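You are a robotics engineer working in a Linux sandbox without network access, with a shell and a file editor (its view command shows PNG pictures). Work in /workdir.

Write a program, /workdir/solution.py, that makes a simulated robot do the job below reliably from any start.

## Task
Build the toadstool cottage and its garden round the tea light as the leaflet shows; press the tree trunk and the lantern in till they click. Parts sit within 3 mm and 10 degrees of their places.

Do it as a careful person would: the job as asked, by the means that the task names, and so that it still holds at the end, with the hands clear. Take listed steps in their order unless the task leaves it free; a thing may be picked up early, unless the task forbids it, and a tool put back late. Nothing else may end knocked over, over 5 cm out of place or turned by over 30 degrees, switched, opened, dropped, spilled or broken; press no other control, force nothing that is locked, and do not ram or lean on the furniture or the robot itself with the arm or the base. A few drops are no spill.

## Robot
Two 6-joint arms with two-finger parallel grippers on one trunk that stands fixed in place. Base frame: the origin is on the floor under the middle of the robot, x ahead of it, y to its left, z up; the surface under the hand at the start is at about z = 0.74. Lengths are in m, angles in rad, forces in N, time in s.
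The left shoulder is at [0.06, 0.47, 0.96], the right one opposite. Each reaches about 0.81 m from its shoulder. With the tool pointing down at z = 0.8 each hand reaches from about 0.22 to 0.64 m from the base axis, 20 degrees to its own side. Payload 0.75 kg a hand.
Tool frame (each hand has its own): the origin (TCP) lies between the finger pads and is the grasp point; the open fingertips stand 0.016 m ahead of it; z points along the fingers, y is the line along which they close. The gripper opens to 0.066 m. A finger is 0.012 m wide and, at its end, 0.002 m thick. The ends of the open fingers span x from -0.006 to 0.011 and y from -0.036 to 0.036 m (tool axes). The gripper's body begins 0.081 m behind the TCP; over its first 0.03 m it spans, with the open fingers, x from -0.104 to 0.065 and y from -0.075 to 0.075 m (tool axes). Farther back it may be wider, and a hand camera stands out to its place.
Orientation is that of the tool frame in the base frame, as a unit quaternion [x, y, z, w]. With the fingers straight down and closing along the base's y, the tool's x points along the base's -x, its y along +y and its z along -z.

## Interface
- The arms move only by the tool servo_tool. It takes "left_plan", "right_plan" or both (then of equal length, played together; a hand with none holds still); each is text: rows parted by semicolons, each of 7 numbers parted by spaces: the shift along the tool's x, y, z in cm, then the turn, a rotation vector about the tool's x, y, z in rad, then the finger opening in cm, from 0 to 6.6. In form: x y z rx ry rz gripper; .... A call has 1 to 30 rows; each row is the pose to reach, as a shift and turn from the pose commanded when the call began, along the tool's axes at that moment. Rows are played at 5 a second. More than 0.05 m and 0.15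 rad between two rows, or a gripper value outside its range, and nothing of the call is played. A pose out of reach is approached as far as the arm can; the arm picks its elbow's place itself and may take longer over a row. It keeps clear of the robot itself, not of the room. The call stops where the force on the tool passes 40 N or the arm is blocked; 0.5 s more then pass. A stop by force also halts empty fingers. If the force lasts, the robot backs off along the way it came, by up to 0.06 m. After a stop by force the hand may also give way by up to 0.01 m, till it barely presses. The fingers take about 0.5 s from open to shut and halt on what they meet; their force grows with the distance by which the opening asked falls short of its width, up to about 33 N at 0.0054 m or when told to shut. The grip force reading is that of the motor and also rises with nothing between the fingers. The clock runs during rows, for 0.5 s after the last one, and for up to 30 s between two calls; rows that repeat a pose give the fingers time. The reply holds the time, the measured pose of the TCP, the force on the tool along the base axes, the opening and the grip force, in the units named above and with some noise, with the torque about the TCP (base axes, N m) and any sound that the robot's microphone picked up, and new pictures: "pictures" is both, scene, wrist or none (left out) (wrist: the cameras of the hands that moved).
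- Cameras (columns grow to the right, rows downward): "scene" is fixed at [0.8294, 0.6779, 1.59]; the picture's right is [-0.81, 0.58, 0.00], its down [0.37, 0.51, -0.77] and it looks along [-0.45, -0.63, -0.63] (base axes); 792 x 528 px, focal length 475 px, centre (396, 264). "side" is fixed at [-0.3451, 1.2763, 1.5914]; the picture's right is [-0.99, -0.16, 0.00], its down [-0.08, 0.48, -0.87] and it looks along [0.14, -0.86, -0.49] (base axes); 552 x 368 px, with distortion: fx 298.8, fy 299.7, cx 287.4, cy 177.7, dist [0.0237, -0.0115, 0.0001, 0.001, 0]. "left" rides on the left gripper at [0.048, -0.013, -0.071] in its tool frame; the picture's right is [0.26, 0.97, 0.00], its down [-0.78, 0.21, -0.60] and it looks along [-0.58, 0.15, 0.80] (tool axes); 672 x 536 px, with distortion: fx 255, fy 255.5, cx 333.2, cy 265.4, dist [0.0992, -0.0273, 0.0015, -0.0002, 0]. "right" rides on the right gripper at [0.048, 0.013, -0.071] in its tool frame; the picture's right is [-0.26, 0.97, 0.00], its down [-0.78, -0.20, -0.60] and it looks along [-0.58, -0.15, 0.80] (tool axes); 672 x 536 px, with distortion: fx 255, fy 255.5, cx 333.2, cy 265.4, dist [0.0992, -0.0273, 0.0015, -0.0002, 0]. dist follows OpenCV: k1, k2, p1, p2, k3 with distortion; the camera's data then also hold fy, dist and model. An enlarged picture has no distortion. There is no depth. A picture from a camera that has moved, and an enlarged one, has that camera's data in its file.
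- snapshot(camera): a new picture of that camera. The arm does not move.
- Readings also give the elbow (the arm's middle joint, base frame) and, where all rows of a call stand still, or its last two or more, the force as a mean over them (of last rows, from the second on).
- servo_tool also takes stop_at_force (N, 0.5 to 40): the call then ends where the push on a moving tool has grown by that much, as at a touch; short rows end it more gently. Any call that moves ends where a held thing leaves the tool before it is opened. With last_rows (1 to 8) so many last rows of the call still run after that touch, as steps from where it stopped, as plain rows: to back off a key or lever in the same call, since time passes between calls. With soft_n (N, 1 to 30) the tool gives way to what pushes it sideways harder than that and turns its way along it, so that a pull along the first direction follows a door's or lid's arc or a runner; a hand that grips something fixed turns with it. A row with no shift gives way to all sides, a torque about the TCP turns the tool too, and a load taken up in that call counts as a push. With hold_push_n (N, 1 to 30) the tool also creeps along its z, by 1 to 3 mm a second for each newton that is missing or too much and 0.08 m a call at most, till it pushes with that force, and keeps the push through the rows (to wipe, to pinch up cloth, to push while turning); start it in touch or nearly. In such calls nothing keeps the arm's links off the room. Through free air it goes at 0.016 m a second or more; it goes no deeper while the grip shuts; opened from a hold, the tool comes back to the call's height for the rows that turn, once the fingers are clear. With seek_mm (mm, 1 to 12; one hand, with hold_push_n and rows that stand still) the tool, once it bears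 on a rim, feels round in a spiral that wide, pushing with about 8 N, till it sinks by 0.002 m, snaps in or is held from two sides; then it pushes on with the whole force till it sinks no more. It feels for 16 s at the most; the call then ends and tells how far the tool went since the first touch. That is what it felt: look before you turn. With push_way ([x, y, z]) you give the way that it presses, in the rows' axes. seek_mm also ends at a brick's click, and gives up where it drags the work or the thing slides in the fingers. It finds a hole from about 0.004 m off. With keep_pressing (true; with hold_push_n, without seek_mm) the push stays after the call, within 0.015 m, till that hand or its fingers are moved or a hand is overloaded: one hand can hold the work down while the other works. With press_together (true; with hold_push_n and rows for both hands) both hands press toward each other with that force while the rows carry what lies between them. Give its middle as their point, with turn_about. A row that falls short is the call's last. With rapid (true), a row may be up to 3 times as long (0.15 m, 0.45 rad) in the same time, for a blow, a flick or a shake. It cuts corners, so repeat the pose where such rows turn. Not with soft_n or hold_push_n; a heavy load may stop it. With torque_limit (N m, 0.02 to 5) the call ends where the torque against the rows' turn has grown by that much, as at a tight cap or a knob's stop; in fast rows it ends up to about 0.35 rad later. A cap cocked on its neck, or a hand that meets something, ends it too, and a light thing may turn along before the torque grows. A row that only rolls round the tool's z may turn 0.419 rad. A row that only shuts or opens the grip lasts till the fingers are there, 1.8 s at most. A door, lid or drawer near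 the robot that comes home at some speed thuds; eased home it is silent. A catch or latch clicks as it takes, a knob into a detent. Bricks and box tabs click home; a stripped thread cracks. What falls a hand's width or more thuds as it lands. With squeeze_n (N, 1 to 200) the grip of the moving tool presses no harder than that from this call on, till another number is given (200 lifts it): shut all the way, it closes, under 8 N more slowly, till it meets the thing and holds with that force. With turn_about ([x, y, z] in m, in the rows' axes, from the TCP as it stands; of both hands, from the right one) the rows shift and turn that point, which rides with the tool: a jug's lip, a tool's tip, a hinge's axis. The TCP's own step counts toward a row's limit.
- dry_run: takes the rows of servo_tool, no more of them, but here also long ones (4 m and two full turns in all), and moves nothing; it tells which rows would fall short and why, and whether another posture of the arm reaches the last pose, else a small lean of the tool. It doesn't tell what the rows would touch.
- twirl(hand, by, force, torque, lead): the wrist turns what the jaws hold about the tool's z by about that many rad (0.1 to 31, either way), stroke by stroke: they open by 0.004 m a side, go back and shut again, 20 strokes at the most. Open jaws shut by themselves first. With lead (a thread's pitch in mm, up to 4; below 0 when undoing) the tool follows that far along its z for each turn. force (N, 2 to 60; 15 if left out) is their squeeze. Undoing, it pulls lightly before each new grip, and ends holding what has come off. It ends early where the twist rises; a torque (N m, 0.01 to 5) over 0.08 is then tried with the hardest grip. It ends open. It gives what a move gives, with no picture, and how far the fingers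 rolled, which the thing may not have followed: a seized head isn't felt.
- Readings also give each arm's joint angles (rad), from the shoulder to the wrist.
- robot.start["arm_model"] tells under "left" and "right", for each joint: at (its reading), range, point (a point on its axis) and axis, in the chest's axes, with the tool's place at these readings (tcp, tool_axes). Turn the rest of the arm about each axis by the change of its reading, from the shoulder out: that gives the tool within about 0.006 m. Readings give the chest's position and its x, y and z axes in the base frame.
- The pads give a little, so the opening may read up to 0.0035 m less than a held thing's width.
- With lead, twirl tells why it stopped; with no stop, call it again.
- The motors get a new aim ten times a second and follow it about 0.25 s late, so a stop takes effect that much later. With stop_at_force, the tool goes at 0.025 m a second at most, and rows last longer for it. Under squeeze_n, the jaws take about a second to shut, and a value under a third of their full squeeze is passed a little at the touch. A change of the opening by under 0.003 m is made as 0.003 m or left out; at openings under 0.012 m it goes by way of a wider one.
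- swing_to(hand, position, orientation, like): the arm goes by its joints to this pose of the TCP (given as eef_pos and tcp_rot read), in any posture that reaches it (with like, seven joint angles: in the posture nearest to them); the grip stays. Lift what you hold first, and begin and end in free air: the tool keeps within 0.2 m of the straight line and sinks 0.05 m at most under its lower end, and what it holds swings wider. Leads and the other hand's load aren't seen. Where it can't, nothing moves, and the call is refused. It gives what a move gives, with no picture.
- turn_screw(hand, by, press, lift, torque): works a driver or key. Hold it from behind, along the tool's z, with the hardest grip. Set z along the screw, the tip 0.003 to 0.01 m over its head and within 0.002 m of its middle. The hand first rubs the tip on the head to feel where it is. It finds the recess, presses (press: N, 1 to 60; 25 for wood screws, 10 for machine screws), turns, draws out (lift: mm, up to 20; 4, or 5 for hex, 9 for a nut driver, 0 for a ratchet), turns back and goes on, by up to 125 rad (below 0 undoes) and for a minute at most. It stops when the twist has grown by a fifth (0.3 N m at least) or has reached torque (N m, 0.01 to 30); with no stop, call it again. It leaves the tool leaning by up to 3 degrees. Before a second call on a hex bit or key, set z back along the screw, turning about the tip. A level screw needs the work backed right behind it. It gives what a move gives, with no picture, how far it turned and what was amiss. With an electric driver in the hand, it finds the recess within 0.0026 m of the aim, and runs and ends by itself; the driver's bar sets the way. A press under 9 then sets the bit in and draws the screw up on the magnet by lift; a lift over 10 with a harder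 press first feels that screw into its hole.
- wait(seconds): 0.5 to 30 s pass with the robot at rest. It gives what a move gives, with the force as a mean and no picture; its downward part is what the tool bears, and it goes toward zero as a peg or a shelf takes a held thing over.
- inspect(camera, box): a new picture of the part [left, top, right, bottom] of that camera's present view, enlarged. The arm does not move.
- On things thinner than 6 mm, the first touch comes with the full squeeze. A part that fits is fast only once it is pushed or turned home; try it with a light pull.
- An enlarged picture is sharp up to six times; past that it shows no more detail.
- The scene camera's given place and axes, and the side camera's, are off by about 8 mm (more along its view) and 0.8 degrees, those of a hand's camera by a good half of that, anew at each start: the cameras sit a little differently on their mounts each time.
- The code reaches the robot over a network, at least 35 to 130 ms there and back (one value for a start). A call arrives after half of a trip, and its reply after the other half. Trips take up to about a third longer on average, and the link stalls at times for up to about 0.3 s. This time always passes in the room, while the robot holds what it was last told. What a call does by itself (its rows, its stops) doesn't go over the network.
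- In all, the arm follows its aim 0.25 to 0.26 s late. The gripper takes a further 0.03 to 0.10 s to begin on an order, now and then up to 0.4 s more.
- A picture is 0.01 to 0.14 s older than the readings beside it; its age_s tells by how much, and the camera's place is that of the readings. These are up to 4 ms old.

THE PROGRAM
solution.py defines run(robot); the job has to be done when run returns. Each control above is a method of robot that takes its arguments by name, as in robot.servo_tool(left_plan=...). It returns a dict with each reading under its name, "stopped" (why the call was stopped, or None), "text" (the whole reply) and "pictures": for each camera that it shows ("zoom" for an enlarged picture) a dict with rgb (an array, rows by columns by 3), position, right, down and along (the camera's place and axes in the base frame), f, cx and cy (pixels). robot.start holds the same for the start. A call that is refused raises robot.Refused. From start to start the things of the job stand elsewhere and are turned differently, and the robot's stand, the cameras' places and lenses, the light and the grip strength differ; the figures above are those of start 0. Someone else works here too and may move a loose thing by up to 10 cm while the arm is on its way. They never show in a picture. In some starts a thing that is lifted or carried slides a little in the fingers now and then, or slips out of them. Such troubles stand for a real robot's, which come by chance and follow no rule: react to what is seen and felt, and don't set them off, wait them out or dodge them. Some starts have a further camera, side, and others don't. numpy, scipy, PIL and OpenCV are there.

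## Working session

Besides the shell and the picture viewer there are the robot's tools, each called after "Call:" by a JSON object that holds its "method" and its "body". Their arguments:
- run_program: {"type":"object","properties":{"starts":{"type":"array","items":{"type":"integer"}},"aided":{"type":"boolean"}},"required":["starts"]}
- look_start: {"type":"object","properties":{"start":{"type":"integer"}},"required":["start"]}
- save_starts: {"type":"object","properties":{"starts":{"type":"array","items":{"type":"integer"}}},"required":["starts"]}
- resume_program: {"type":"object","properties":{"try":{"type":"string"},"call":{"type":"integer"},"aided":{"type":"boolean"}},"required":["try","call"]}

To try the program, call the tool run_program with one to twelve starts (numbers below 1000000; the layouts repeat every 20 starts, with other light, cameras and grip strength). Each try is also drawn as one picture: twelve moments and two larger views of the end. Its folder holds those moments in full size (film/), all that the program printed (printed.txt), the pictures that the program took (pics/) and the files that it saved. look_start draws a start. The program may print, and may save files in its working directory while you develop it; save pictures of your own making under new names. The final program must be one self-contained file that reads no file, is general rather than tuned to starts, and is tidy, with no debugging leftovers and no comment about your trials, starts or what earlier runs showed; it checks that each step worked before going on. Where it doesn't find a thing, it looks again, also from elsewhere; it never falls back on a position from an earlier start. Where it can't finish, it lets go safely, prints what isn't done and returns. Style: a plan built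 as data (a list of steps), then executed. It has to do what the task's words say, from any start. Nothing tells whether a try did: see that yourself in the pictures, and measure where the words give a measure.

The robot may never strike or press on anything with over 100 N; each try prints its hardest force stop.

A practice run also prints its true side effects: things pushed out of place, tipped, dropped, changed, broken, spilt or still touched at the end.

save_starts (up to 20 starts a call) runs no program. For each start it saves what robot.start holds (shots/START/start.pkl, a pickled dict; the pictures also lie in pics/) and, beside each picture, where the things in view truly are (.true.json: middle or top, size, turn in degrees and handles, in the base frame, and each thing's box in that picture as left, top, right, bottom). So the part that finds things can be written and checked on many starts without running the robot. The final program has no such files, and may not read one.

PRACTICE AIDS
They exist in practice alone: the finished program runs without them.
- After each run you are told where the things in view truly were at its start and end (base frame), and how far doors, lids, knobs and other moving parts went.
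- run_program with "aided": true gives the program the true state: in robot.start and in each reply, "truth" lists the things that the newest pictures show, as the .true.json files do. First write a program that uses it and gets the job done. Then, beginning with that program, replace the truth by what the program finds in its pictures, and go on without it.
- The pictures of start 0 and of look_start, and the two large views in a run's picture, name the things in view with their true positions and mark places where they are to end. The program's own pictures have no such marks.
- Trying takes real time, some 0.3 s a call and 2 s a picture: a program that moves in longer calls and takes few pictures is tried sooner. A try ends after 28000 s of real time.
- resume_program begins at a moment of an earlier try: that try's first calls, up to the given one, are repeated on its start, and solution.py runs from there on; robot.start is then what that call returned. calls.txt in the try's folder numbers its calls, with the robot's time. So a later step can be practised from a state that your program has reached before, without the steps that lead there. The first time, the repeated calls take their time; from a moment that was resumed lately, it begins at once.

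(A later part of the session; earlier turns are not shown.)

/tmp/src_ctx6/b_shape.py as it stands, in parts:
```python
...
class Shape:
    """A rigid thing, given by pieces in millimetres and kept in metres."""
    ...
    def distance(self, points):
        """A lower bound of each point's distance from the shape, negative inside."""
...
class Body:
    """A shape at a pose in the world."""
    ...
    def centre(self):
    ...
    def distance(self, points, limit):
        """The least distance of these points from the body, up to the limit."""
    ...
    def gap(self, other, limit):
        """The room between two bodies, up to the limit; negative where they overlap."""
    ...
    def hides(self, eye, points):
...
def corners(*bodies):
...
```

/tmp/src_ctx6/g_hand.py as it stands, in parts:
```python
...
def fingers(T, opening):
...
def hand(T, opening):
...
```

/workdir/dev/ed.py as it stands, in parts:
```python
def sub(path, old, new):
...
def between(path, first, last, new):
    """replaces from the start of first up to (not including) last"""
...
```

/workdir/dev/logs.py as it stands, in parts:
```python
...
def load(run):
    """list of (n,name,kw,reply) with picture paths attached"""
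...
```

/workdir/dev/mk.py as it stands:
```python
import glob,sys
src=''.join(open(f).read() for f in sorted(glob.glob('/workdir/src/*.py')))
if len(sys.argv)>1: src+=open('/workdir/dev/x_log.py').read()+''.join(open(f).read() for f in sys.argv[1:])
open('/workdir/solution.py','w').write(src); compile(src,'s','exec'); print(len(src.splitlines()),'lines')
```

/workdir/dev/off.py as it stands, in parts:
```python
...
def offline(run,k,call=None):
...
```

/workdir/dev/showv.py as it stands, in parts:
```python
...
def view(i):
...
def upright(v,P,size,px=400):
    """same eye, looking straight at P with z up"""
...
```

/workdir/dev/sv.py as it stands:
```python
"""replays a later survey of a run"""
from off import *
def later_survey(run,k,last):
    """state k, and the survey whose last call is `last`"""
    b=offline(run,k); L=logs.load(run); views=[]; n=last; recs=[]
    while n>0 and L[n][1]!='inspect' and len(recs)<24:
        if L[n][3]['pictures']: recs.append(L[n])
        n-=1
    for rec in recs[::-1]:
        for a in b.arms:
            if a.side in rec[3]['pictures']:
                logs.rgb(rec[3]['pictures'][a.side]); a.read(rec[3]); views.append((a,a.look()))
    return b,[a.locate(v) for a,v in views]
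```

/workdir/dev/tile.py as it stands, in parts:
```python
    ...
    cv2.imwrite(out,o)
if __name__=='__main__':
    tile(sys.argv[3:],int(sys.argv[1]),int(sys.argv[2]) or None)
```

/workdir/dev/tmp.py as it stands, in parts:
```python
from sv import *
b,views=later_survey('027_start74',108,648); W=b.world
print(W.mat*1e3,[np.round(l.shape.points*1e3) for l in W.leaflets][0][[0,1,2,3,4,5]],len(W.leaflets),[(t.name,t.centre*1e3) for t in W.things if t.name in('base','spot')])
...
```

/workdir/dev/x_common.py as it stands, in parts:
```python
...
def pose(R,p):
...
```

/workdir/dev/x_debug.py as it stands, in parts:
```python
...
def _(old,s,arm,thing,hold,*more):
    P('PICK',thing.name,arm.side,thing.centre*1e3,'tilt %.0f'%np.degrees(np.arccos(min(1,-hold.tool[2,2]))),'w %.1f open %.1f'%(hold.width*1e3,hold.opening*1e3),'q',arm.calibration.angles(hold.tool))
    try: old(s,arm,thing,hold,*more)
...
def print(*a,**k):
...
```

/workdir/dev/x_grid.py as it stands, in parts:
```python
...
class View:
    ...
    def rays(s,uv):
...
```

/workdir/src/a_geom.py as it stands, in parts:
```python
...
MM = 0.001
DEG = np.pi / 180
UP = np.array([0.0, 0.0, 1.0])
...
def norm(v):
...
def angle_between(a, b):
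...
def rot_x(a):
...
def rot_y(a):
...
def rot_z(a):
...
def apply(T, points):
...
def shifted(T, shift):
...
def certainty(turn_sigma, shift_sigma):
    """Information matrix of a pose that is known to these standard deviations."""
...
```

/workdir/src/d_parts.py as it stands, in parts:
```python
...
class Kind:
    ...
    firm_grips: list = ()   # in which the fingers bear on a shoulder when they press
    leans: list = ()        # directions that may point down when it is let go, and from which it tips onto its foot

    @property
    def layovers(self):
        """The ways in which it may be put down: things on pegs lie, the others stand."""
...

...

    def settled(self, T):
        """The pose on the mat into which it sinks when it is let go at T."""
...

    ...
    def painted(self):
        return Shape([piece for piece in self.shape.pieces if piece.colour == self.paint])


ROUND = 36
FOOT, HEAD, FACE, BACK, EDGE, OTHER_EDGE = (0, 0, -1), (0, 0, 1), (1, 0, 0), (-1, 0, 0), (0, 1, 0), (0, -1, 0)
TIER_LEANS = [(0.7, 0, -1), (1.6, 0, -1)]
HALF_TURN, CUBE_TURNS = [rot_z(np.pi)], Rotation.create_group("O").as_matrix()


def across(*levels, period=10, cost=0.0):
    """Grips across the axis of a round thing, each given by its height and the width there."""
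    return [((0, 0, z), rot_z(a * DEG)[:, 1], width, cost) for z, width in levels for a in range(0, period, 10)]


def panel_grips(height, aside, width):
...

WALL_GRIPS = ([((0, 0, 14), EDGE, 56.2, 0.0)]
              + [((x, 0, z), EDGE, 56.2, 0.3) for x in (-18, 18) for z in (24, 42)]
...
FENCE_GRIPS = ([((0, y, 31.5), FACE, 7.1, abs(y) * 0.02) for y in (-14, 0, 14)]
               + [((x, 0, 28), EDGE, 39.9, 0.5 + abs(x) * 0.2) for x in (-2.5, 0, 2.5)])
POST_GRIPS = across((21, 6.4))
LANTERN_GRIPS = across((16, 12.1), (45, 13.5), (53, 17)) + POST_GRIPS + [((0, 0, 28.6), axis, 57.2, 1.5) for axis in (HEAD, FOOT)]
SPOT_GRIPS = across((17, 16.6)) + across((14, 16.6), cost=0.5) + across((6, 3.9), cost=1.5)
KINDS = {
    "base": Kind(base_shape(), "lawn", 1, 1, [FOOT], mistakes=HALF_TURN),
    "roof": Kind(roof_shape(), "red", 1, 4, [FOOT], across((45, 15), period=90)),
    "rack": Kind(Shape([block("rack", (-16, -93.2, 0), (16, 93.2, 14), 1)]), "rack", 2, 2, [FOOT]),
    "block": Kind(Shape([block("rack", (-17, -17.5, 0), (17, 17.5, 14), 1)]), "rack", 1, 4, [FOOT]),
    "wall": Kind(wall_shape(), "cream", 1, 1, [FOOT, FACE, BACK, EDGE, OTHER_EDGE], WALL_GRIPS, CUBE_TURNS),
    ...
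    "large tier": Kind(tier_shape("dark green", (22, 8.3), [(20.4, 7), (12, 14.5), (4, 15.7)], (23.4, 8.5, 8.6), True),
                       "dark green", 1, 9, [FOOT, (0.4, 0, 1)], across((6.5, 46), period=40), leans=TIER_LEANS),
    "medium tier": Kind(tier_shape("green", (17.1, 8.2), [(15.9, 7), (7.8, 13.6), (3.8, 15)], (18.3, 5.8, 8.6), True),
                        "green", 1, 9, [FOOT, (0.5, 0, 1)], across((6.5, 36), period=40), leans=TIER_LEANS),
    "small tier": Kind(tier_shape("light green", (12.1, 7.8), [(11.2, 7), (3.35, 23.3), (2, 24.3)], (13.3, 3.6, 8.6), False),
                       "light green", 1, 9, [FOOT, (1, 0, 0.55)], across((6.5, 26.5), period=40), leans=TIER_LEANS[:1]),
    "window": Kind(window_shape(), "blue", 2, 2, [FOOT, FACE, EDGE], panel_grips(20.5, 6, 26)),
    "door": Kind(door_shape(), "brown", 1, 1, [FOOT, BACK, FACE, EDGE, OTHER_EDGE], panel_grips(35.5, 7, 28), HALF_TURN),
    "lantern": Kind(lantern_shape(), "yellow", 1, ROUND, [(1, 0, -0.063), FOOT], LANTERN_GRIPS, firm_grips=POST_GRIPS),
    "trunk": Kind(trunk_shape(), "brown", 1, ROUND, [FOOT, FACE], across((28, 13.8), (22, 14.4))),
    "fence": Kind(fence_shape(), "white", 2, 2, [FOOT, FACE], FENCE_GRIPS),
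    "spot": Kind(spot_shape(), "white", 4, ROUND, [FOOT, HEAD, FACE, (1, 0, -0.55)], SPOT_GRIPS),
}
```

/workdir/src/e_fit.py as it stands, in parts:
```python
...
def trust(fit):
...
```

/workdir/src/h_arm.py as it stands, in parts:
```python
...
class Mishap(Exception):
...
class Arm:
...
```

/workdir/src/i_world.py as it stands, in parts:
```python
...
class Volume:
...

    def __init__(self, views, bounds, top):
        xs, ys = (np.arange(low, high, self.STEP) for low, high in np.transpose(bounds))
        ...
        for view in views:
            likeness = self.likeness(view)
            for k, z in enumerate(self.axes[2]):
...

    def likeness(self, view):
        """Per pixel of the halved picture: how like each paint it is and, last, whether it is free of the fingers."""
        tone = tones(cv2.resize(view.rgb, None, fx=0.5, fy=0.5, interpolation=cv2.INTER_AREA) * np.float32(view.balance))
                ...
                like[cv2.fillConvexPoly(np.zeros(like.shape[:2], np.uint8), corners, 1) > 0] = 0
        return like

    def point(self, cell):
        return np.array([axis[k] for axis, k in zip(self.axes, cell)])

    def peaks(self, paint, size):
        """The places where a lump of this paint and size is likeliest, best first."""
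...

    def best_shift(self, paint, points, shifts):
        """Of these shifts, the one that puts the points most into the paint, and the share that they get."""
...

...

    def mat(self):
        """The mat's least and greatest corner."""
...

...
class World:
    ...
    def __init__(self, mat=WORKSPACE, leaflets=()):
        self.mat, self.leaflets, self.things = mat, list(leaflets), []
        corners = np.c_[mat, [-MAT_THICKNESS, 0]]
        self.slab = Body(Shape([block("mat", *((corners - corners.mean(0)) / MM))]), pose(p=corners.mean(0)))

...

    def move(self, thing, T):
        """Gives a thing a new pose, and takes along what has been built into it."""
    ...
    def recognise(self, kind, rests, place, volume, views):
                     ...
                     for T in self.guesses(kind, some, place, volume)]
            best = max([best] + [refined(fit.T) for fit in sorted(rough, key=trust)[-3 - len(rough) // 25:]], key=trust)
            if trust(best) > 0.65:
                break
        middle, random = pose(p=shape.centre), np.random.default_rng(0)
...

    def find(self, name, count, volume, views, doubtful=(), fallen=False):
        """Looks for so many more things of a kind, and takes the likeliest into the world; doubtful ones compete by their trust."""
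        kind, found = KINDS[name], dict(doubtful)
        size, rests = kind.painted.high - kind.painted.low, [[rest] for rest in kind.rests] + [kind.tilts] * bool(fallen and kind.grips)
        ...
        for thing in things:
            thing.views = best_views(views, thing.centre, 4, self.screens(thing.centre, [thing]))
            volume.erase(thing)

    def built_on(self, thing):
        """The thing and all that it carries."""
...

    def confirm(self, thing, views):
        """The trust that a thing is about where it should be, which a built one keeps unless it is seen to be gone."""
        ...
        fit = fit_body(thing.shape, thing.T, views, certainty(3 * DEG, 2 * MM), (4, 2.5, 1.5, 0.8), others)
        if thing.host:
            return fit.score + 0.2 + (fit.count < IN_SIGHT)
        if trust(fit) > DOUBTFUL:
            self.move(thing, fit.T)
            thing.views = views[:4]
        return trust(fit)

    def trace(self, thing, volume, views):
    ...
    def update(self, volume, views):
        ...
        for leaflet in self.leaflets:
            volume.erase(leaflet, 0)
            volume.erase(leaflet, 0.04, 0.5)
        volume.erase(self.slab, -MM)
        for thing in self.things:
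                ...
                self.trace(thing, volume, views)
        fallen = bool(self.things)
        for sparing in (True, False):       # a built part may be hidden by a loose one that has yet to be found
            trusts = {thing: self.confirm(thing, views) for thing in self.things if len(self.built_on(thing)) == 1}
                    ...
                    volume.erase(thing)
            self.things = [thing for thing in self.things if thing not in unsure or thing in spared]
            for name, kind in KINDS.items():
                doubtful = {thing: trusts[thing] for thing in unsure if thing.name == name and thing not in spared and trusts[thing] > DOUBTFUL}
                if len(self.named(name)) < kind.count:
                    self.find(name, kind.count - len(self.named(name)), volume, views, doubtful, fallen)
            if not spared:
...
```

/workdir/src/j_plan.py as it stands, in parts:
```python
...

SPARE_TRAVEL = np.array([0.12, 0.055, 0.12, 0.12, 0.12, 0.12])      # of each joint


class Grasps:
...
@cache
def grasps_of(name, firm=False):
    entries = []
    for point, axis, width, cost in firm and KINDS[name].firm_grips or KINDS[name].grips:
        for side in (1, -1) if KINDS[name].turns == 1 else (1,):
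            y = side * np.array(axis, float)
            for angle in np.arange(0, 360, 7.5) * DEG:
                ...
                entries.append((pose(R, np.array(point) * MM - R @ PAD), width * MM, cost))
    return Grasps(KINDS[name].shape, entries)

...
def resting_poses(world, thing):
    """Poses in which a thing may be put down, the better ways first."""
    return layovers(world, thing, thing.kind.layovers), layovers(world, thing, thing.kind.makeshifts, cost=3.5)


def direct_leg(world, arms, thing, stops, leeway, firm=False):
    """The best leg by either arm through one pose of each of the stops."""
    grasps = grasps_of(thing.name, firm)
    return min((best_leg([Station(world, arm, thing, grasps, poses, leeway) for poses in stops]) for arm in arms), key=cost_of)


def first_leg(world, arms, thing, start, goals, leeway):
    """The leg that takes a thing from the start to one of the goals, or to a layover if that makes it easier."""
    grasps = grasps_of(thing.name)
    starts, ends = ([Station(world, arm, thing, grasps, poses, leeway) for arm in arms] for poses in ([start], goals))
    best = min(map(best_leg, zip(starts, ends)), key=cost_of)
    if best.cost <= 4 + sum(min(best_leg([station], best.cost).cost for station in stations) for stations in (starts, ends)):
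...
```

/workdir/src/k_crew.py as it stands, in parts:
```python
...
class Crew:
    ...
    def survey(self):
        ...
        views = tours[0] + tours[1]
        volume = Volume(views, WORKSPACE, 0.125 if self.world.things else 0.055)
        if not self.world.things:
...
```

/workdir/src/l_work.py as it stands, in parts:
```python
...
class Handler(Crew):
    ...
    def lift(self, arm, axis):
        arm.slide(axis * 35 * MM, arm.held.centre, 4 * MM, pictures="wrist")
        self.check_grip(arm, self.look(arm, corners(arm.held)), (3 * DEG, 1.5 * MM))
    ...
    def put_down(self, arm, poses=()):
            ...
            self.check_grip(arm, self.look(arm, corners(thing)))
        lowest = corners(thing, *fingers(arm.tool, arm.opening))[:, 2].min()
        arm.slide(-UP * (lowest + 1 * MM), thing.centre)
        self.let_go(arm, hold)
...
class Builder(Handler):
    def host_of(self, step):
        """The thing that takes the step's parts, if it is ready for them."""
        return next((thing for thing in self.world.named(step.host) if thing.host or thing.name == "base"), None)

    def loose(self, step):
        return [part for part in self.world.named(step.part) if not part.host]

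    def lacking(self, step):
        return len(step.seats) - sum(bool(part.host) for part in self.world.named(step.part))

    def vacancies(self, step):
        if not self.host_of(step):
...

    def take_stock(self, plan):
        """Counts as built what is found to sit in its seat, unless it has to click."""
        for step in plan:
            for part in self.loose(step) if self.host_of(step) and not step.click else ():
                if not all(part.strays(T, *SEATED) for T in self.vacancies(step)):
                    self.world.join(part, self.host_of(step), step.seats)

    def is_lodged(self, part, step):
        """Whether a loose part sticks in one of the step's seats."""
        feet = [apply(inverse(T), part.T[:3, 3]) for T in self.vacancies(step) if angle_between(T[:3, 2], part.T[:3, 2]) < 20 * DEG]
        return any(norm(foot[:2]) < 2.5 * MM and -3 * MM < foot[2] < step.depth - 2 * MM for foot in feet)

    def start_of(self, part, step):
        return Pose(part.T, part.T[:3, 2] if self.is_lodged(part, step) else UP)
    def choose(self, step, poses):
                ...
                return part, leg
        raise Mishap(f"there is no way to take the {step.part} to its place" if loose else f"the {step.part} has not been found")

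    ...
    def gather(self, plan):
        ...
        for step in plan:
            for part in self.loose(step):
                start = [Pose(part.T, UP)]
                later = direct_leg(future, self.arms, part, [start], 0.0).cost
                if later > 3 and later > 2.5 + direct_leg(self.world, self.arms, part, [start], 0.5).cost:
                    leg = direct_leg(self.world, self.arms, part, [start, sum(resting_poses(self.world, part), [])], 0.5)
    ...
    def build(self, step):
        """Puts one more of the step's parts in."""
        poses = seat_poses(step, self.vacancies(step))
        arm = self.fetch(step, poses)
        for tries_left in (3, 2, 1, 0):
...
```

View /tmp/a.png

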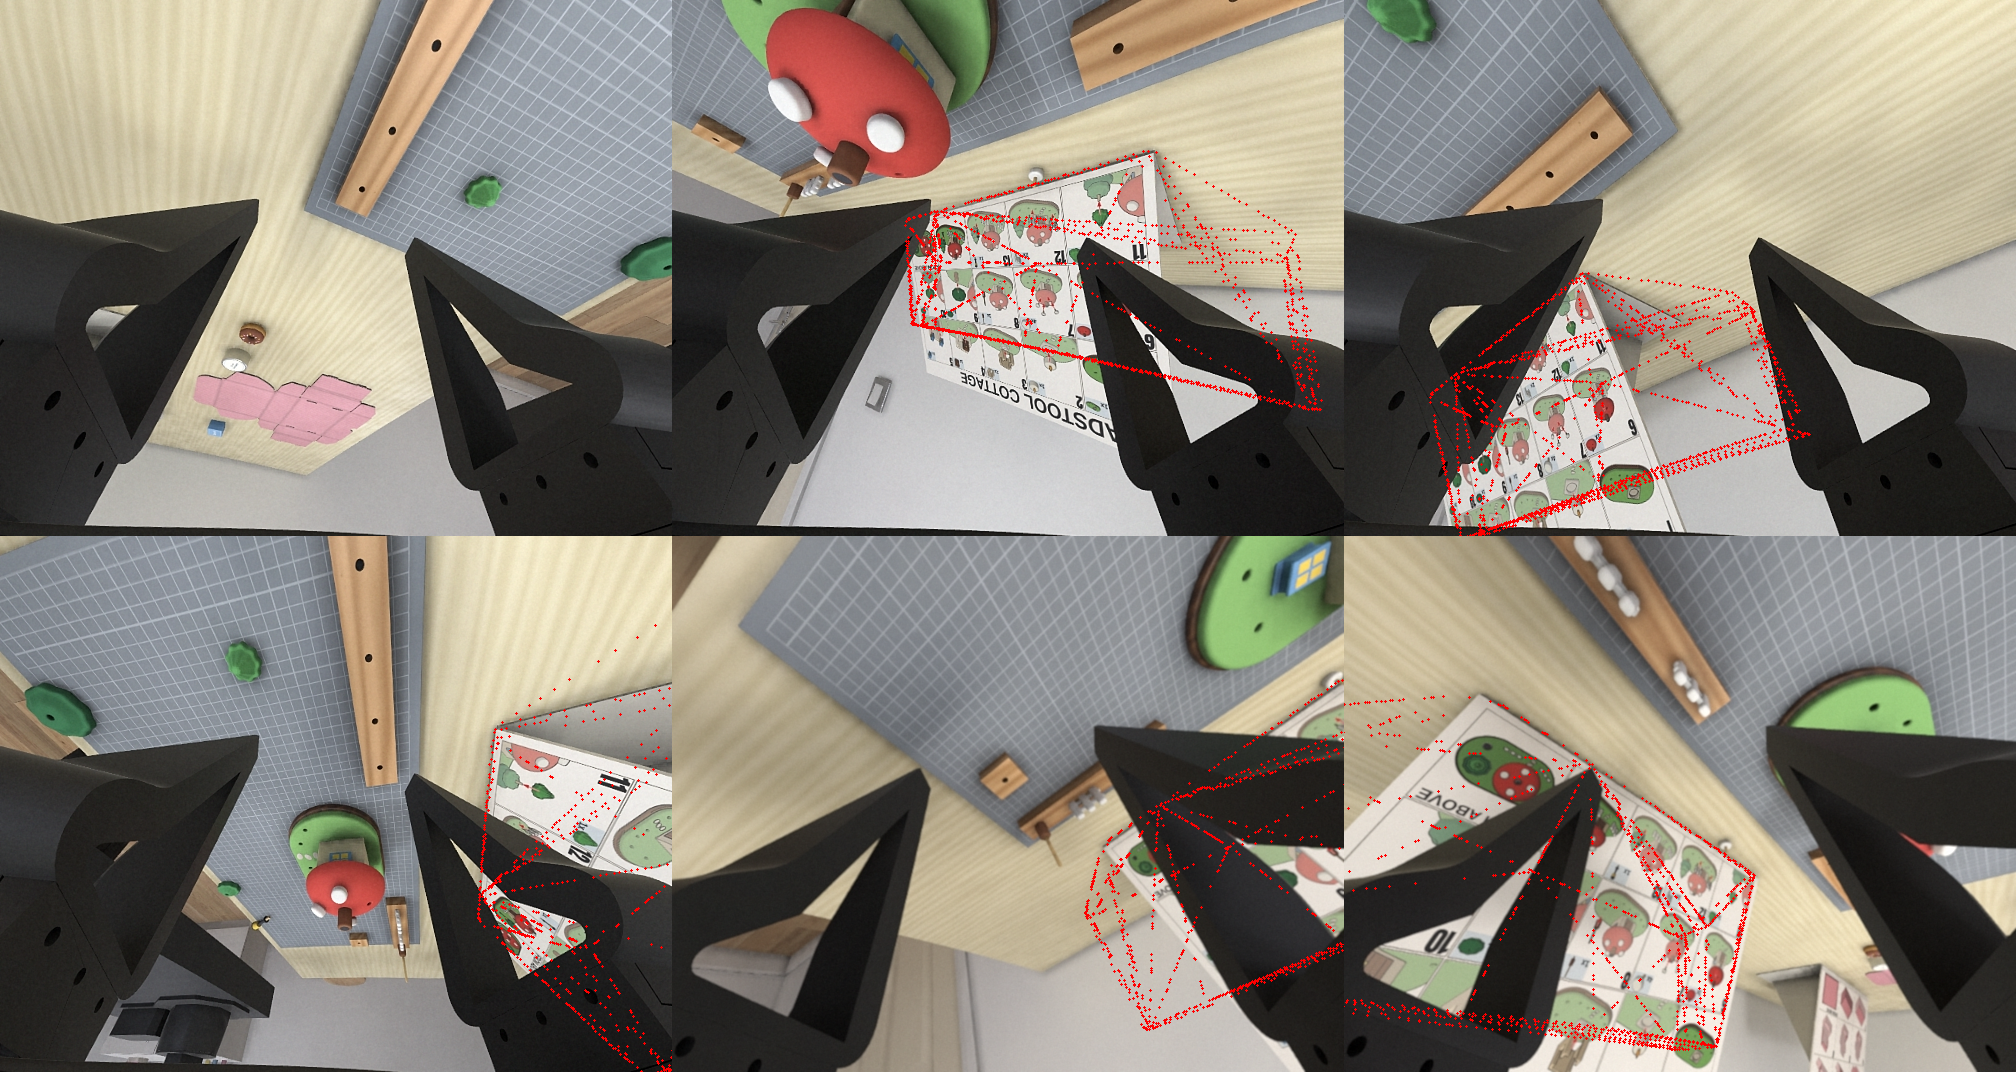

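```bash
cd /workdir; cp -r src /tmp/src_c10; cp -r src dev/src_c10; cat > /tmp/e.py <<'E'
import sys; sys.path.insert(0,'/workdir/dev'); from ed import *
f='src/i_world.py'
sub(f,'''    def __init__(self, views, bounds, top):''','''    def __init__(self, views, bounds, top, leaflets=()):''')
sub(f,'likeness = self.likeness(view)','likeness = self.likeness(view, leaflets)')
sub(f,'''    def likeness(self, view):
        """Per pixel of the halved picture: how like each paint it is and, last, whether it is free of the fingers."""''','''    def likeness(self, view, leaflets):
        """Per pixel of the halved picture: how like each paint it is and, last, whether it is free of fingers and leaflets."""''')
sub(f,'''        return like

''','''        rays = view.rays(np.moveaxis(np.mgrid[:view.size[1]:4, :view.size[0]:4][::-1], 0, -1) + 1.5)
        for leaflet in leaflets:
            hidden = leaflet.hides(view.eye, view.eye + rays).reshape(view.size[::-1] // 4)
            like[hidden.repeat(2, 0).repeat(2, 1)] = 0
        return like

''')
sub(f,'''    def mat(self):''','''    def confine(self, bodies, reach):
        """Clears the cells that lie higher than this over the mat and the bodies, so that nothing in them would be borne."""
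        xs, ys, zs = np.meshgrid(*self.axes, indexing="ij", sparse=True)
        borne = zs < reach
        for body in bodies:
            borne = borne | (np.hypot(xs - body.centre[0], ys - body.centre[1]) < body.shape.radius + reach / 2) & (zs < corners(body)[:, 2].max() + reach)
        for share in self.shares.values():
            share *= borne

    def mat(self):''')
sub(f,'''            volume.erase(leaflet, 0)
            volume.erase(leaflet, 0.04, 0.5)
''','''            volume.erase(leaflet, 0)
''')
E
cat dev/ed.py; dev/py /tmp/e.py
cat > dev/pk.py <<'E'
from sv import *
for a in sys.argv[1:]:
    run,k,last,name=a.split(':'); b,views=later_survey('027_start'+run,int(k),int(last)); W=b.world
    t=time.time(); vol=Volume(views,WORKSPACE,0.125,W.leaflets); t=time.time()-t
    for l in W.leaflets: vol.erase(l,0)
    vol.erase(W.slab,-MM); vol.confine(W.things,0.045)
    for th in W.things:
        if th.host or th.name!=name or W.confirm(th,views)>0.5: vol.erase(th)
    kind=KINDS[name]; size=kind.painted.high-kind.painted.low
    smooth = ndimage.gaussian_filter(vol.shares[kind.paint], size / 3.5 / vol.STEP, mode="nearest", truncate=2.5); width = 2 * int(size.max() / vol.STEP) + 5
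    smooth -= ndimage.uniform_filter(smooth, (width, width, 1)); cell=lambda q:tuple(np.round((q-vol.point((0,0,0)))/vol.STEP).astype(int))
    print(a,'%.0fs'%t,'base',W.things[0].centre[:2]*1e3,str([(np.round(q*1e3).astype(int).tolist(),round(float(smooth[cell(q)]),2)) for q in vol.peaks(kind.paint,size)[:10]]).replace(' ',''),flush=True)
E
(dev/py dev/pk.py 66:117:1508:fence 68:116:1341:fence 74:115:1101:fence 71:115:1249:fence 74:108:648:spot 67:106:579:spot > /tmp/o1 2>&1 &  dev/py dev/pk.py 73:109:930:spot 66:107:770:spot 68:107:615:spot 62:107:657:spot 77:101:158:door > /tmp/o2 2>&1; wait); cat /tmp/o1 /tmp/o2
```

```text
def sub(path, old, new):
    path='/workdir/'+path; s=open(path).read(); assert s.count(old)==1,(path,s.count(old),old); open(path,'w').write(s.replace(old,new))
def between(path, first, last, new):
    """replaces from the start of first up to (not including) last"""
    path='/workdir/'+path; s=open(path).read(); i=s.index(first); j=s.index(last,i+1) if last else len(s); open(path,'w').write(s[:i]+new+s[j:])
66:117:1508:fence 7s base [530.44  -0.16] [([308,92,-6],0.43),([662,212,-6],0.37),([488,-16,39],0.36),([338,479,33],0.36),([590,-169,39],0.36),([326,479,27],0.32),([317,479,21],0.31),([641,-193,-6],0.3),([641,146,-6],0.29),([221,-79,9],0.29)]
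68:116:1341:fence 7s base [480.49   0.19] [([437,50,48],0.36),([242,479,-6],0.3),([263,479,30],0.28),([590,74,-6],0.26),([590,-154,-6],0.21),([215,-43,-6],0.21),([590,-100,-6],0.2),([593,206,-6],0.19),([590,-205,-6],0.19),([593,-250,-6],0.19)]
74:115:1101:fence 6s base [490.32 -39.68] [([656,5,-6],0.38),([458,23,33],0.32),([434,-7,123],0.25),([239,479,-6],0.22),([218,-31,0],0.22),([602,230,-6],0.22),([602,-106,-6],0.21),([602,-331,-6],0.2),([554,-46,27],0.2),([602,179,-6],0.2)]
71:115:1249:fence 6s base [479.94 -89.69] [([443,-31,51],0.39),([407,-43,123],0.28),([239,-73,9],0.25),([584,-22,12],0.24),([590,-19,0],0.23),([590,-109,-6],0.21),([590,-271,-6],0.2),([521,-88,123],0.2),([497,-112,117],0.19),([593,221,-6],0.19)]
74:108:648:spot 7s base [490.08 -39.82] [([659,5,-6],0.49),([245,425,-6],0.37),([509,-76,120],0.28),([545,-283,36],0.27),([575,-280,24],0.26),([587,-280,9],0.26),([506,-61,108],0.25),([236,-55,36],0.24),([602,-280,-6],0.23),([524,-283,63],0.22)]
67:106:579:spot 6s base [469.86  59.89] [([617,-31,-6],0.52),([476,167,3],0.49),([554,-178,21],0.35),([572,-520,24],0.29),([557,-115,18],0.28),([758,-484,39],0.25),([200,-82,39],0.24),([200,-79,30],0.23),([569,-172,3],0.23),([233,-478,42],0.22)]
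73:109:930:spot 7s base [530.29  10.62] [([539,-58,33],0.3),([545,89,114],0.26),([587,-235,42],0.25),([542,74,102],0.25),([590,-151,42],0.25),([611,-229,24],0.23),([611,-163,24],0.23),([269,-460,36],0.22),([224,-133,-6],0.21),([224,-133,3],0.21)]
66:107:770:spot 7s base [530.05   0.23] [([680,50,3],0.39),([584,-247,36],0.3),([590,-175,45],0.29),([653,218,12],0.26),([584,-226,81],0.24),([635,212,30],0.23),([239,-73,39],0.23),([575,-172,66],0.22),([629,251,48],0.22),([644,-193,-6],0.22)]
68:107:615:spot 7s base [480.08  -0.35] [([476,104,15],0.34),([578,-178,6],0.26),([563,-235,24],0.25),([539,-238,39],0.25),([563,-244,24],0.25),([563,-157,24],0.24),([542,-172,45],0.24),([269,-145,30],0.23),([563,-178,24],0.23),([578,-229,3],0.21)]
62:107:657:spot 6s base [590.03   0.04] [([686,-229,6],0.47),([647,-178,45],0.46),([647,-247,42],0.43),([671,-238,24],0.41),([698,-154,78],0.39),([599,-25,105],0.39),([758,140,-6],0.38),([758,-172,48],0.38),([698,-265,99],0.37),([671,-160,24],0.37)]
77:101:158:door 6s base [520.02  50.06] [([575,-256,33],0.28),([260,-406,-6],0.23),([509,74,63],0.22),([278,-466,12],0.21),([278,-469,-6],0.21),([257,365,24],0.2),([233,194,27],0.2),([269,326,-6],0.19),([566,-124,18],0.19),([263,-301,-6],0.19)]
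```

```bash
cd /workdir; cat > /tmp/e.py <<'E'
import sys; sys.path.insert(0,'/workdir/dev'); from ed import *
f='src/i_world.py'
between(f,'    def peaks(','    def best_shift','''    def peaks(self, paint, size, near=None):
        """The places where a lump of this paint and size is likeliest, best first; those near the given point count more."""
        smooth = ndimage.gaussian_filter(self.shares[paint], size / 3.5 / self.STEP, mode="nearest", truncate=2.5)
        width = 2 * int(size.max() / self.STEP) + 5
        smooth -= ndimage.uniform_filter(smooth, (width, width, 1))
        cells = np.argwhere((smooth == ndimage.maximum_filter(smooth, 5)) & (smooth > 0.1))
        places = np.column_stack(self.point(cells.T).tolist())
        away = 0 if near is None else norm((places - near)[:, :2])
        return places[np.argsort(-smooth[tuple(cells.T)] / np.hypot(away, 0.15))]

''')
sub(f,'places = np.column_stack(self.point(cells.T).tolist())','places = self.point(cells.T).T')
sub(f,'''        self.mat, self.leaflets, self.things = mat, list(leaflets), []
''','''        self.mat, self.leaflets, self.things = mat, list(leaflets), []
        self.lost = {}      # where the last thing of each kind was before it was missed
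''')
sub(f,'''    def move(self, thing, T):''','''    def host_of(self, step):
        """The thing that takes the step's parts, if it is ready for them."""
        return next((thing for thing in self.named(step.host) if thing.host or thing.name == "base"), None)

    def vacancies(self, step):
        host, taken = self.host_of(step), [part.T[:3, 3] for part in self.named(step.part) if part.host]
        return [T for T in (host.T @ step.seats if host else ()) if all(norm(place - T[:3, 3]) > 8 * MM for place in taken)]

    def move(self, thing, T):''')
sub(f,'''            best = max([best] + [refined(fit.T) for fit in sorted(rough, key=trust)[-3 - len(rough) // 25:]], key=trust)
            if trust(best) > 0.65:
''','''            fit = max([refined(fit.T) for fit in sorted(rough, key=trust)[-3 - len(rough) // 25:]], key=trust)
            if trust(fit) > trust(best) + 0.05 * (len(some) > 1):
                best = fit
            if trust(best) > 0.65:
''')
between(f,'    def find(','    def built_on','''    def candidates(self, name, count, volume, views, taken):
        """Fits of a kind: in its vacant seats, and at the likeliest places that are not taken."""
        kind, later = KINDS[name], name in self.lost
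        for T in [T for step in PLAN if step.part == name and later for T in self.vacancies(step)]:
            fit = self.check(Thing(name, T), views)
            if trust(fit) > CONFIRMED:
                yield fit
        size, rests = kind.painted.high - kind.painted.low, [[rest] for rest in kind.rests] + [kind.tilts] * bool(later and kind.grips)
        for place in volume.peaks(kind.paint, size, self.lost.get(name))[:count + 3]:
            place[2] = max(place[2], self.floor(place) + 0.35 * size.min())
            if all(body.distance(place[None], 1) > 2 * MM for body in taken()):
                yield self.recognise(kind, rests, place, volume, views)

    def find(self, name, count, volume, views, doubtful=()):
        """Looks for so many more things of a kind, and takes the likeliest into the world; doubtful ones compete by their trust."""
        kind, found = KINDS[name], dict(doubtful)
        for fit in self.candidates(name, count, volume, views, lambda: [body for body in [*self.things, *found] if body not in doubtful]):
            thing = Thing(name, kind.upright(fit.T))
            rivals = [other for other in found if other.gap(thing, MM) < 0]
            if trust(fit) > max([DOUBTFUL] + [found[other] for other in rivals]) and self.bears(thing):
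                found = {other: value for other, value in found.items() if other not in rivals} | {thing: trust(fit)}
            if sum(value > CONFIRMED for value in found.values()) >= count:
                break
        things = sorted(found, key=found.get)[::-1][:count]
        self.things = self.things + things
        for thing in things:
            thing.views = best_views(views, thing.centre, 4, self.screens(thing.centre, [thing]))
            volume.erase(thing)

    def bears(self, thing):
        """Whether a thing could lie there: not sunk into anything, and not afloat."""
        points, others = apply(thing.T, thing.kind.painted.wire), self.things + self.leaflets
        if (points[:, 2] - self.floor(points)).min() < -6 * MM or any(body.distance(points, 1) < -4 * MM for body in others):
            return False
        return corners(thing)[:, 2].min() < 18 * MM or room([thing], self.things, 5 * MM) < 5 * MM

''')
between(f,'    def confirm(','        if thing.host:\n            return fit','''    def check(self, thing, views):
        """The fit of a thing about where it should be."""
        others = self.screens(thing.centre, [thing])
        views = best_views(views, thing.centre, 7, [other for other in others if other not in self.built_on(thing)])
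        return fit_body(thing.shape, thing.T, views, certainty(3 * DEG, 2 * MM), (4, 2.5, 1.5, 0.8), others)

    def confirm(self, thing, views):
        """The trust that a thing is about where it should be; built ones and racks keep it unless they are seen to be gone."""
        fit = self.check(thing, views)
''')
sub(f,'''            thing.views = views[:4]
        return trust(fit)
''','''            thing.views = best_views(views, thing.centre, 4, self.screens(thing.centre, [thing]))
        return max(trust(fit), 0.45 * (thing.kind.paint == "rack"))
''')
sub(f,'''        fallen = bool(self.things)
''','''        if self.things:
            volume.confine(self.things, 45 * MM)
''')
sub(f,'''            self.things = [thing for thing in self.things if thing not in unsure or thing in spared]
''','''            self.lost |= {thing.name: thing.centre for thing in unsure if thing not in spared}
            self.things = [thing for thing in self.things if thing not in unsure or thing in spared]
''')
sub(f,'doubtful, fallen)','doubtful)')
sub('src/k_crew.py','0.125 if self.world.things else 0.055)','0.125 if self.world.things else 0.055, self.world.leaflets)')

f='src/d_parts.py'
sub(f,'''    leans: list = ()        # directions that may point down when it is let go, and from which it tips onto its foot
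''','''    odd_grips: list = ()    # that only serve to pick it up from where it has fallen
    leans: list = ()        # directions that may point down when it is let go, and from which it tips onto its foot
    reversible: bool = False    # whether it is the same upside down
''')
sub(f,'''    def settled(self, T):''','''    def upright(self, T):
        return T @ pose(rot_x(np.pi), 2 * self.shape.centre) if self.reversible and T[2, 2] < 0 else T

    def settled(self, T):''')
sub(f,'''        return Shape([piece for piece in self.shape.pieces if piece.colour == self.paint])
''','''        return Shape([piece for piece in self.shape.pieces if piece.colour == self.paint])

    @cached_property
    def grasps(self):
        return grasps_from(self, self.grips)

    @cached_property
    def firm_grasps(self):
        return grasps_from(self, self.firm_grips or self.grips)

    @cached_property
    def all_grasps(self):
        return grasps_from(self, [*self.grips, *((*grip, cost + 2) for *grip, cost in self.odd_grips)])
''')
sub(f,'TIER_LEANS = [(0.7, 0, -1), (1.6, 0, -1)]','TIER_LEANS = [(0.7, 0, -1), (1.6, 0, -1), (2.7, 0, -1)]')
sub(f,'''WALL_GRIPS = (''','''def odd_panel_grips(height, width):
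    sides = -width / 2 + 4, 0, width / 2 - 4
    return ([((0, y, z), FACE, 14, 0.0) for y in sides for z in (4, height / 2, height - 4)]
            + [((x, 0, z), EDGE, width, 0.0) for x in (-4, 4) for z in (4, height / 2, height - 4)]
            + [((x, y, height / 2), HEAD, height, 0.0) for x in (-3, 3) for y in (-6, 0, 6)])


def lengthwise(length, cost=0.0):
    """Grips on the two ends of a round thing."""
    return [((0, 0, length / 2), axis, length, cost) for axis in (HEAD, FOOT)]


WALL_GRIPS = (''')
sub(f,'''POST_GRIPS =''','''ODD_FENCE_GRIPS = ([((0, y, z), FACE, 7.1, 0.0) for y in (-14, 0, 14) for z in (14, 23)] + [((0, y, 4), FACE, 3.9, 1.0) for y in (-14, 14)]
                   + [((x, 0, 17.3), EDGE, 39.9, 0.0) for x in (-2.5, 0, 2.5)] + [((x, 0, 22.75), HEAD, 26.9, 0.0) for x in (-2, 2)])
POST_GRIPS =''')
sub(f,'[((0, 0, 28.6), axis, 57.2, 1.5) for axis in (HEAD, FOOT)]','lengthwise(57.2, 1.5)')
sub(f,'''across((6.5, 46), period=40), leans=TIER_LEANS),''','''across((6.5, 46), period=40),
                       odd_grips=lengthwise(15.7), leans=TIER_LEANS),''')
sub(f,'''across((6.5, 36), period=40), leans=TIER_LEANS),''','''across((6.5, 36), period=40),
                        odd_grips=lengthwise(15), leans=TIER_LEANS),''')
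sub(f,'''across((6.5, 26.5), period=40), leans=TIER_LEANS[:1]),''','''across((6.5, 26.5), period=40),
                       odd_grips=lengthwise(24.3) + across((3, 26.5), period=40), leans=TIER_LEANS[:1]),''')
sub(f,'panel_grips(20.5, 6, 26)),','panel_grips(20.5, 6, 26),\n                   odd_grips=odd_panel_grips(20.5, 26), reversible=True),')
sub(f,'panel_grips(35.5, 7, 28), HALF_TURN),','panel_grips(35.5, 7, 28), HALF_TURN,\n                 odd_grips=odd_panel_grips(35.5, 28)),')
sub(f,'LANTERN_GRIPS, firm_grips=POST_GRIPS),','LANTERN_GRIPS,\n                    firm_grips=POST_GRIPS, odd_grips=across((5, 5), (30, 6.4))),')
sub(f,'across((28, 13.8), (22, 14.4))),','across((28, 13.8), (22, 14.4)),\n                  odd_grips=across((5, 5), (15, 15.2), (38, 4), (50, 4), (65, 4))),')
sub(f,'[FOOT, FACE], FENCE_GRIPS),','[FOOT, FACE], FENCE_GRIPS, odd_grips=ODD_FENCE_GRIPS),')
sub(f,'SPOT_GRIPS),','SPOT_GRIPS,\n                 odd_grips=lengthwise(20.1) + across((3, 3.9))),')

f='src/j_plan.py'
between(f,'@cache\ndef grasps_of','            y = side','''def grasps_from(kind, grips):
    entries = []
    for point, axis, width, cost in grips:
        for side in (1, -1) if kind.turns == 1 or kind.turns == 2 and axis[2] else (1,):
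''')
sub(f,'return Grasps(KINDS[name].shape, entries)','return Grasps(kind.shape, entries)')
sub(f,'''def direct_leg(world, arms, thing, stops, leeway, firm=False):
    """The best leg by either arm through one pose of each of the stops."""
    grasps = grasps_of(thing.name, firm)
''','''def direct_leg(world, arms, thing, stops, leeway, grasps=None):
    """The best leg by either arm through one pose of each of the stops."""
    grasps = grasps or thing.kind.grasps
''')
sub(f,'''def first_leg(world, arms, thing, start, goals, leeway):
    """The leg that takes a thing from the start to one of the goals, or to a layover if that makes it easier."""
    grasps = grasps_of(thing.name)
    starts, ends = ([Station(world, arm, thing, grasps, poses, leeway) for arm in arms] for poses in ([start], goals))
''','''def first_leg(world, arms, thing, exits, goals, leeway):
    """The leg that takes a thing by one of its exits to one of the goals, or to a layover if that makes it easier."""
    grasps = thing.kind.grasps
    starts, ends = ([Station(world, arm, thing, grasps, poses, leeway) for arm in arms] for poses in (exits, goals))
''')
sub(f,'''    return layovers(world, thing, thing.kind.layovers), layovers(world, thing, thing.kind.makeshifts, cost=3.5)
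''','''    makeshifts = [layovers(world, thing, [rest], 6 * MM * (rest in thing.kind.leans[2:]), 3.5) for rest in thing.kind.makeshifts]
    return layovers(world, thing, thing.kind.layovers), sum(makeshifts, [])


def exits_of(world, thing):
    """The directions in which a loose thing can be lifted from where it lies: straight up first, if nothing hangs over it."""
    others = world.around(thing.centre, 0.1, [thing])
    now, exits = room([thing], others, MM), []
    for axis in [UP] + [rot_z(azimuth * DEG) @ rot_y(50 * DEG) @ UP for azimuth in range(0, 360, 45) if now > -2.5 * MM]:
        way = [axis * LIFT * share for share in (0.2, 0.5, 1)] + [(axis + UP * share) * LIFT for share in (0.5, 1)]
        if room([Body(thing.shape, shifted(thing.T, shift)) for shift in way], others, MM) > min(now, 0) - 1.5 * MM:
            exits.append(Pose(thing.T, axis, cost=1.5 * (axis is not UP)))
    return exits or [Pose(thing.T, UP)]
''')
sub(f,'''# of each joint
''','''# of each joint
LIFT = 35 * MM
''')

f='src/l_work.py'
sub(f,'arm.slide(axis * 35 * MM,','arm.slide(axis * LIFT,')
sub(f,'''        lowest = corners(thing, *fingers(arm.tool, arm.opening))[:, 2].min()
''','''        *tips, palm = hand(arm.tool, arm.opening)
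        lowest = min(corners(thing, *tips)[:, 2].min(), corners(palm)[:, 2].min() - 5 * MM)
''')
between(f,'    def host_of(','    def loose(','')
between(f,'    def vacancies(','    def take_stock','')
sub(f,'''            for part in self.loose(step) if self.host_of(step) and not step.click else ():
                if not all(part.strays(T, *SEATED) for T in self.vacancies(step)):
                    self.world.join(part, self.host_of(step), step.seats)
''','''            for part in self.loose(step):
                if not (step.click or all(part.strays(T, *SEATED) for T in self.world.vacancies(step))):
                    self.world.join(part, self.world.host_of(step), step.seats)
''')
sub(f,'for T in self.vacancies(step) if angle','for T in self.world.vacancies(step) if angle')
between(f,'    def start_of(','        raise Mishap(f"there is no way to take','''    def is_in_the_way(self, part):
        return room([part], [thing for thing in self.world.things if thing.host or thing.name == "base"], 3 * MM) < 3 * MM

    def choose(self, step, poses):
        """A loose part of the step, and the leg that takes it to one of the poses or on the way there."""
        loose = sorted(self.loose(step), key=lambda part: -abs(part.centre[1]))
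        for (leeway, by_stages), part in product(ATTEMPTS, list(filter(self.is_in_the_way, loose)) or loose):
            if by_stages and part.moves > 2 * leeway and leeway < 0.9:
                continue
            lodged, leeway = self.is_lodged(part, step), max(leeway, 0.3 * min(part.moves, 2))
            exits = [Pose(part.T, part.T[:3, 2])] if lodged else exits_of(self.world, part)
            if by_stages:
                as_it_lies = layovers(self.world, part, [tuple(-part.T[2, :3])], 8 * MM, 7.0)
                places = [replace(entry, cost=entry.cost + 2 * part.moves * self.random.random())
                          for entry in sum(resting_poses(self.world, part), as_it_lies)]
                leg = direct_leg(self.world, self.arms, part, [exits, places], leeway, part.kind.all_grasps)
            elif step.click and lodged:
                leg = direct_leg(self.world, self.arms, part, [exits, poses], leeway, leeway < 0.9 and part.kind.firm_grasps)
            else:
                leg = first_leg(self.world, self.arms, part, exits[:1] if exits[0].axis is UP else exits, poses, leeway)
            if leg.holds:
                return part, leg
''')
sub(f,'''        poses = seat_poses(step, self.vacancies(step))
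''','''        poses = seat_poses(step, self.world.vacancies(step))
        if not poses:
            raise Mishap(f"the {step.host} has not been found")
''')
E
dev/py /tmp/e.py && dev/py dev/mk.py && grep -n "grasps_of\|\.vacancies\|host_of" dev/*.py | cut -c1-120
cat > dev/t_case.py <<'E'
"""t_case.py run:state:last:part ... : survey + plan for cases of run 027; the worlds are cached (-r renews them)"""
from sv import *
def world_after(run,k,last,renew):
    f=f'/tmp/w_{run}_{k}.pkl'
    if renew or not os.path.exists(f):
        b,views=later_survey(run,k,last); W=b.world; t=time.time(); before=list(W.things)
        W.lost={n:W.named('base')[0].centre for n in KINDS if len(W.named(n))<KINDS[n].count}
        W.update(Volume(views,WORKSPACE,0.125,W.leaflets),views); b.take_stock(PLAN)
        print(run,k,'%.0fs'%(time.time()-t),'new',[(t.name,np.round(t.centre*1e3).astype(int).tolist(),round(angle_between(t.T[:3,2],UP)/DEG),'%.2f'%trust(W.check(t,views)),'BUILT'*bool(t.host)) for t in W.things if t not in before],'lack',[k for k in KINDS if len(W.named(k))<KINDS[k].count],flush=True)
        pickle.dump([(t.name,t.T,W.things.index(t.host) if t.host else None,t.seat) for t in W.things],open(f,'wb'))
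    b=offline(run,k); W=b.world; st=pickle.load(open(f,'rb')); W.things=[Thing(n,T) for n,T,_,_ in st]
    for t,(_,_,h,seat) in zip(W.things,st): t.host=None if h is None else W.things[h]; t.seat=seat
    return b
if __name__=='__main__':
  for a in [a for a in sys.argv[1:] if a[0]!='-']:
    run,k,last,part=a.split(':'); part=part.replace('_',' '); b=world_after('027_start'+run if len(run)<4 else run,int(k),int(last),'-r' in sys.argv); W=b.world
    step=[s for s in PLAN if s.part==part][0]; t=time.time()
    if not b.lacking(step) or not b.loose(step): continue
    odd=max(b.loose(step),key=lambda p:(b.is_in_the_way(p),angle_between(p.T[:3,2],UP))); b.loose=lambda s:[odd]
    try:
        p,leg=b.choose(step,seat_poses(step,W.vacancies(step)))
        print('   ',a,p.centre*1e3,leg.arm.side,'%.1f'%leg.cost,[(h.pose.final,np.round(h.pose.axis,1).tolist(),'tilt %.0f'%np.degrees(np.arccos(-h.tool[2,2])),'part %.0f'%(angle_between(h.pose.T[:3,2],UP)/DEG),'w %.0f/%.0f'%(h.width*1e3,h.opening*1e3)) for h in leg.holds],'%.0fs'%(time.time()-t),flush=True)
    except Mishap as e: print('   ',a,odd.centre*1e3,e,'%.0fs'%(time.time()-t),flush=True)
E
(timeout 560 dev/py dev/t_case.py 66:117:1508:fence 68:116:1341:fence 74:115:1101:fence 64:116:1733:fence 62:113:1181:fence 62:102:291:window 71:104:337:window 76:103:334:window 74:103:335:window > /tmp/o1 2>&1 &  timeout 560 dev/py dev/t_case.py 74:108:648:spot 67:106:579:spot 73:109:930:spot 66:107:770:spot 68:107:615:spot 62:107:657:spot 77:101:158:door > /tmp/o2 2>&1; wait); cat /tmp/o1 /tmp/o2
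```

```text
2508 lines
dev/t_fallplan.py:5:step=[s for s in PLAN if s.part==part][0]; t=time.time(); p,leg=b.choose(step,seat_poses(step,b.vaca
dev/t_plan.py:12:            t1=time.time(); seats=b.vacancies(step); goals=seat_poses(step,seats); n+=1
dev/t_plan.py:24:            W.join(th,b.host_of(step),step.seats)
dev/t_rand.py:10:            seats=b.vacancies(st); th=b.loose(st)[0]; th.T=seats[rng.integers(len(seats))]; W.join(th,b
dev/t_rand.py:21:    line=[]; t0=time.time(); goals=seat_poses(step,b.vacancies(step))
027_start66 117 34s new [('spot', [686, 49, 0], 99, '0.49', ''), ('fence', [489, -18, 29], 1, '0.67', 'BUILT')] lack []
    66:117:1508:fence [ 600.03 -165.     22.33] right 9.5 [(False, [0.0, 0.0, 1.0], 'tilt 54', 'part 1', 'w 40/51'), (False, [0.0, 0.0, 1.0], 'tilt 38', 'part 90', 'w 40/51')] 1s
027_start68 116 17s new [('fence', [443, 55, 38], 1, '0.61', '')] lack []
    68:116:1341:fence [442.91  55.45  38.21] left 0.5 [(False, [0.0, 0.0, 1.0], 'tilt 16', 'part 1', 'w 40/51'), (True, [-0.0, 0.0, 1.0], 'tilt 16', 'part 1', 'w 40/51')] 1s
027_start74 115 21s new [('window', [483, -72, 27], 89, '0.39', ''), ('spot', [659, 5, 1], 179, '0.59', ''), ('fence', [456, 22, 29], 0, '0.68', 'BUILT')] lack []
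027_start64 116 16s new [('fence', [507, 118, 36], 37, '0.54', '')] lack []
    64:116:1733:fence [507.37 117.88  36.11] left 12.0 [(False, [-0.8, 0.0, 0.6], 'tilt 38', 'part 37', 'w 40/51'), (False, [0.0, 0.0, 1.0], 'tilt 15', 'part 90', 'w 40/51')] 4s
027_start62 113 30s new [('fence', [558, -10, 24], 94, '0.59', ''), ('spot', [650, 113, 6], 60, '0.53', '')] lack ['window']
    62:113:1181:fence [558.46  -9.85  23.62] right 6.6 [(False, [-0.8, 0.0, 0.6], 'tilt 26', 'part 94', 'w 40/51'), (False, [0.0, 0.0, 1.0], 'tilt 30', 'part 90', 'w 40/51')] 3s
027_start62 102 40s new [('window', [606, 13, 50], 54, '0.42', '')] lack []
    62:102:291:window [606.18  13.22  49.95] there is no way to take the window to its place 10s
027_start71 104 50s new [('window', [496, -76, 50], 31, '0.51', ''), ('window', [383, 8, 10], 2, '0.36', '')] lack []
    71:104:337:window [496.09 -75.52  49.66] there is no way to take the window to its place 71s
027_start76 103 17s new [('window', [538, 96, 53], 41, '0.53', '')] lack []
    76:103:334:window [537.51  96.    53.04] left 7.0 [(False, [0.0, 0.0, 1.0], 'tilt 37', 'part 41', 'w 26/37'), (False, [0.0, 0.0, 1.0], 'tilt 8', 'part 0', 'w 26/37')] 53s
027_start74 103 15s new [('window', [483, -72, 27], 90, '0.59', '')] lack []
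    74:103:335:window [482.8  -72.41  26.83] right 5.5 [(False, [0.0, 0.0, 1.0], 'tilt 8', 'part 90', 'w 20/32'), (False, [0.0, 0.0, 1.0], 'tilt 8', 'part 90', 'w 20/32')] 6s
027_start74 108 11s new [('spot', [659, 5, 1], 179, '0.63', '')] lack []
    74:108:648:spot [659.02   5.23   0.57] there is no way to take the spot to its place 37s
027_start67 106 17s new [('rack', [540, -167, 7], 4, '0.83', ''), ('spot', [475, 165, 10], 179, '0.59', ''), ('spot', [618, -30, 1], 179, '0.56', '')] lack []
    67:106:579:spot [474.79 164.98   9.95] left 6.7 [(False, [0.0, 0.0, 1.0], 'tilt 53', 'part 179', 'w 17/28'), (False, [0.0, 0.0, 1.0], 'tilt 38', 'part 90', 'w 17/28')] 4s
027_start73 109 12s new [('spot', [538, -52, 29], 93, '0.56', '')] lack []
    73:109:930:spot [537.91 -51.69  28.63] right 3.6 [(False, [0.0, 0.0, 1.0], 'tilt 34', 'part 93', 'w 17/23'), (True, [-0.0, -0.5, 0.9], 'tilt 55', 'part 28', 'w 17/23')] 5s
027_start66 107 23s new [('spot', [515, 24, 88], 29, '0.00', '')] lack []
    66:107:770:spot [515.13  24.01  88.42] left 0.8 [(False, [0.0, 0.0, 1.0], 'tilt 36', 'part 29', 'w 17/28'), (True, [0.0, 0.5, 0.9], 'tilt 36', 'part 28', 'w 17/28')] 1s
027_start68 107 7s new [('spot', [477, 107, 9], 97, '0.69', '')] lack []
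    68:107:615:spot [408.15  21.87   9.79] left 6.3 [(False, [0.0, 0.0, 1.0], 'tilt 38', 'part 180', 'w 17/28'), (False, [0.0, 0.0, 1.0], 'tilt 52', 'part 90', 'w 17/28')] 5s
027_start62 107 12s new [('spot', [607, -4, 89], 53, '0.00', '')] lack ['window']
    62:107:657:spot [607.35  -3.89  89.16] right 10.3 [(False, [0.0, 0.0, 1.0], 'tilt 37', 'part 53', 'w 17/28'), (False, [0.0, 0.0, 1.0], 'tilt 39', 'part 61', 'w 17/28')] 3s
027_start77 101 27s new [('window', [315, -267, 10], 1, '0.41', ''), ('door', [507, 74, 44], 0, '0.69', 'BUILT')] lack []
```

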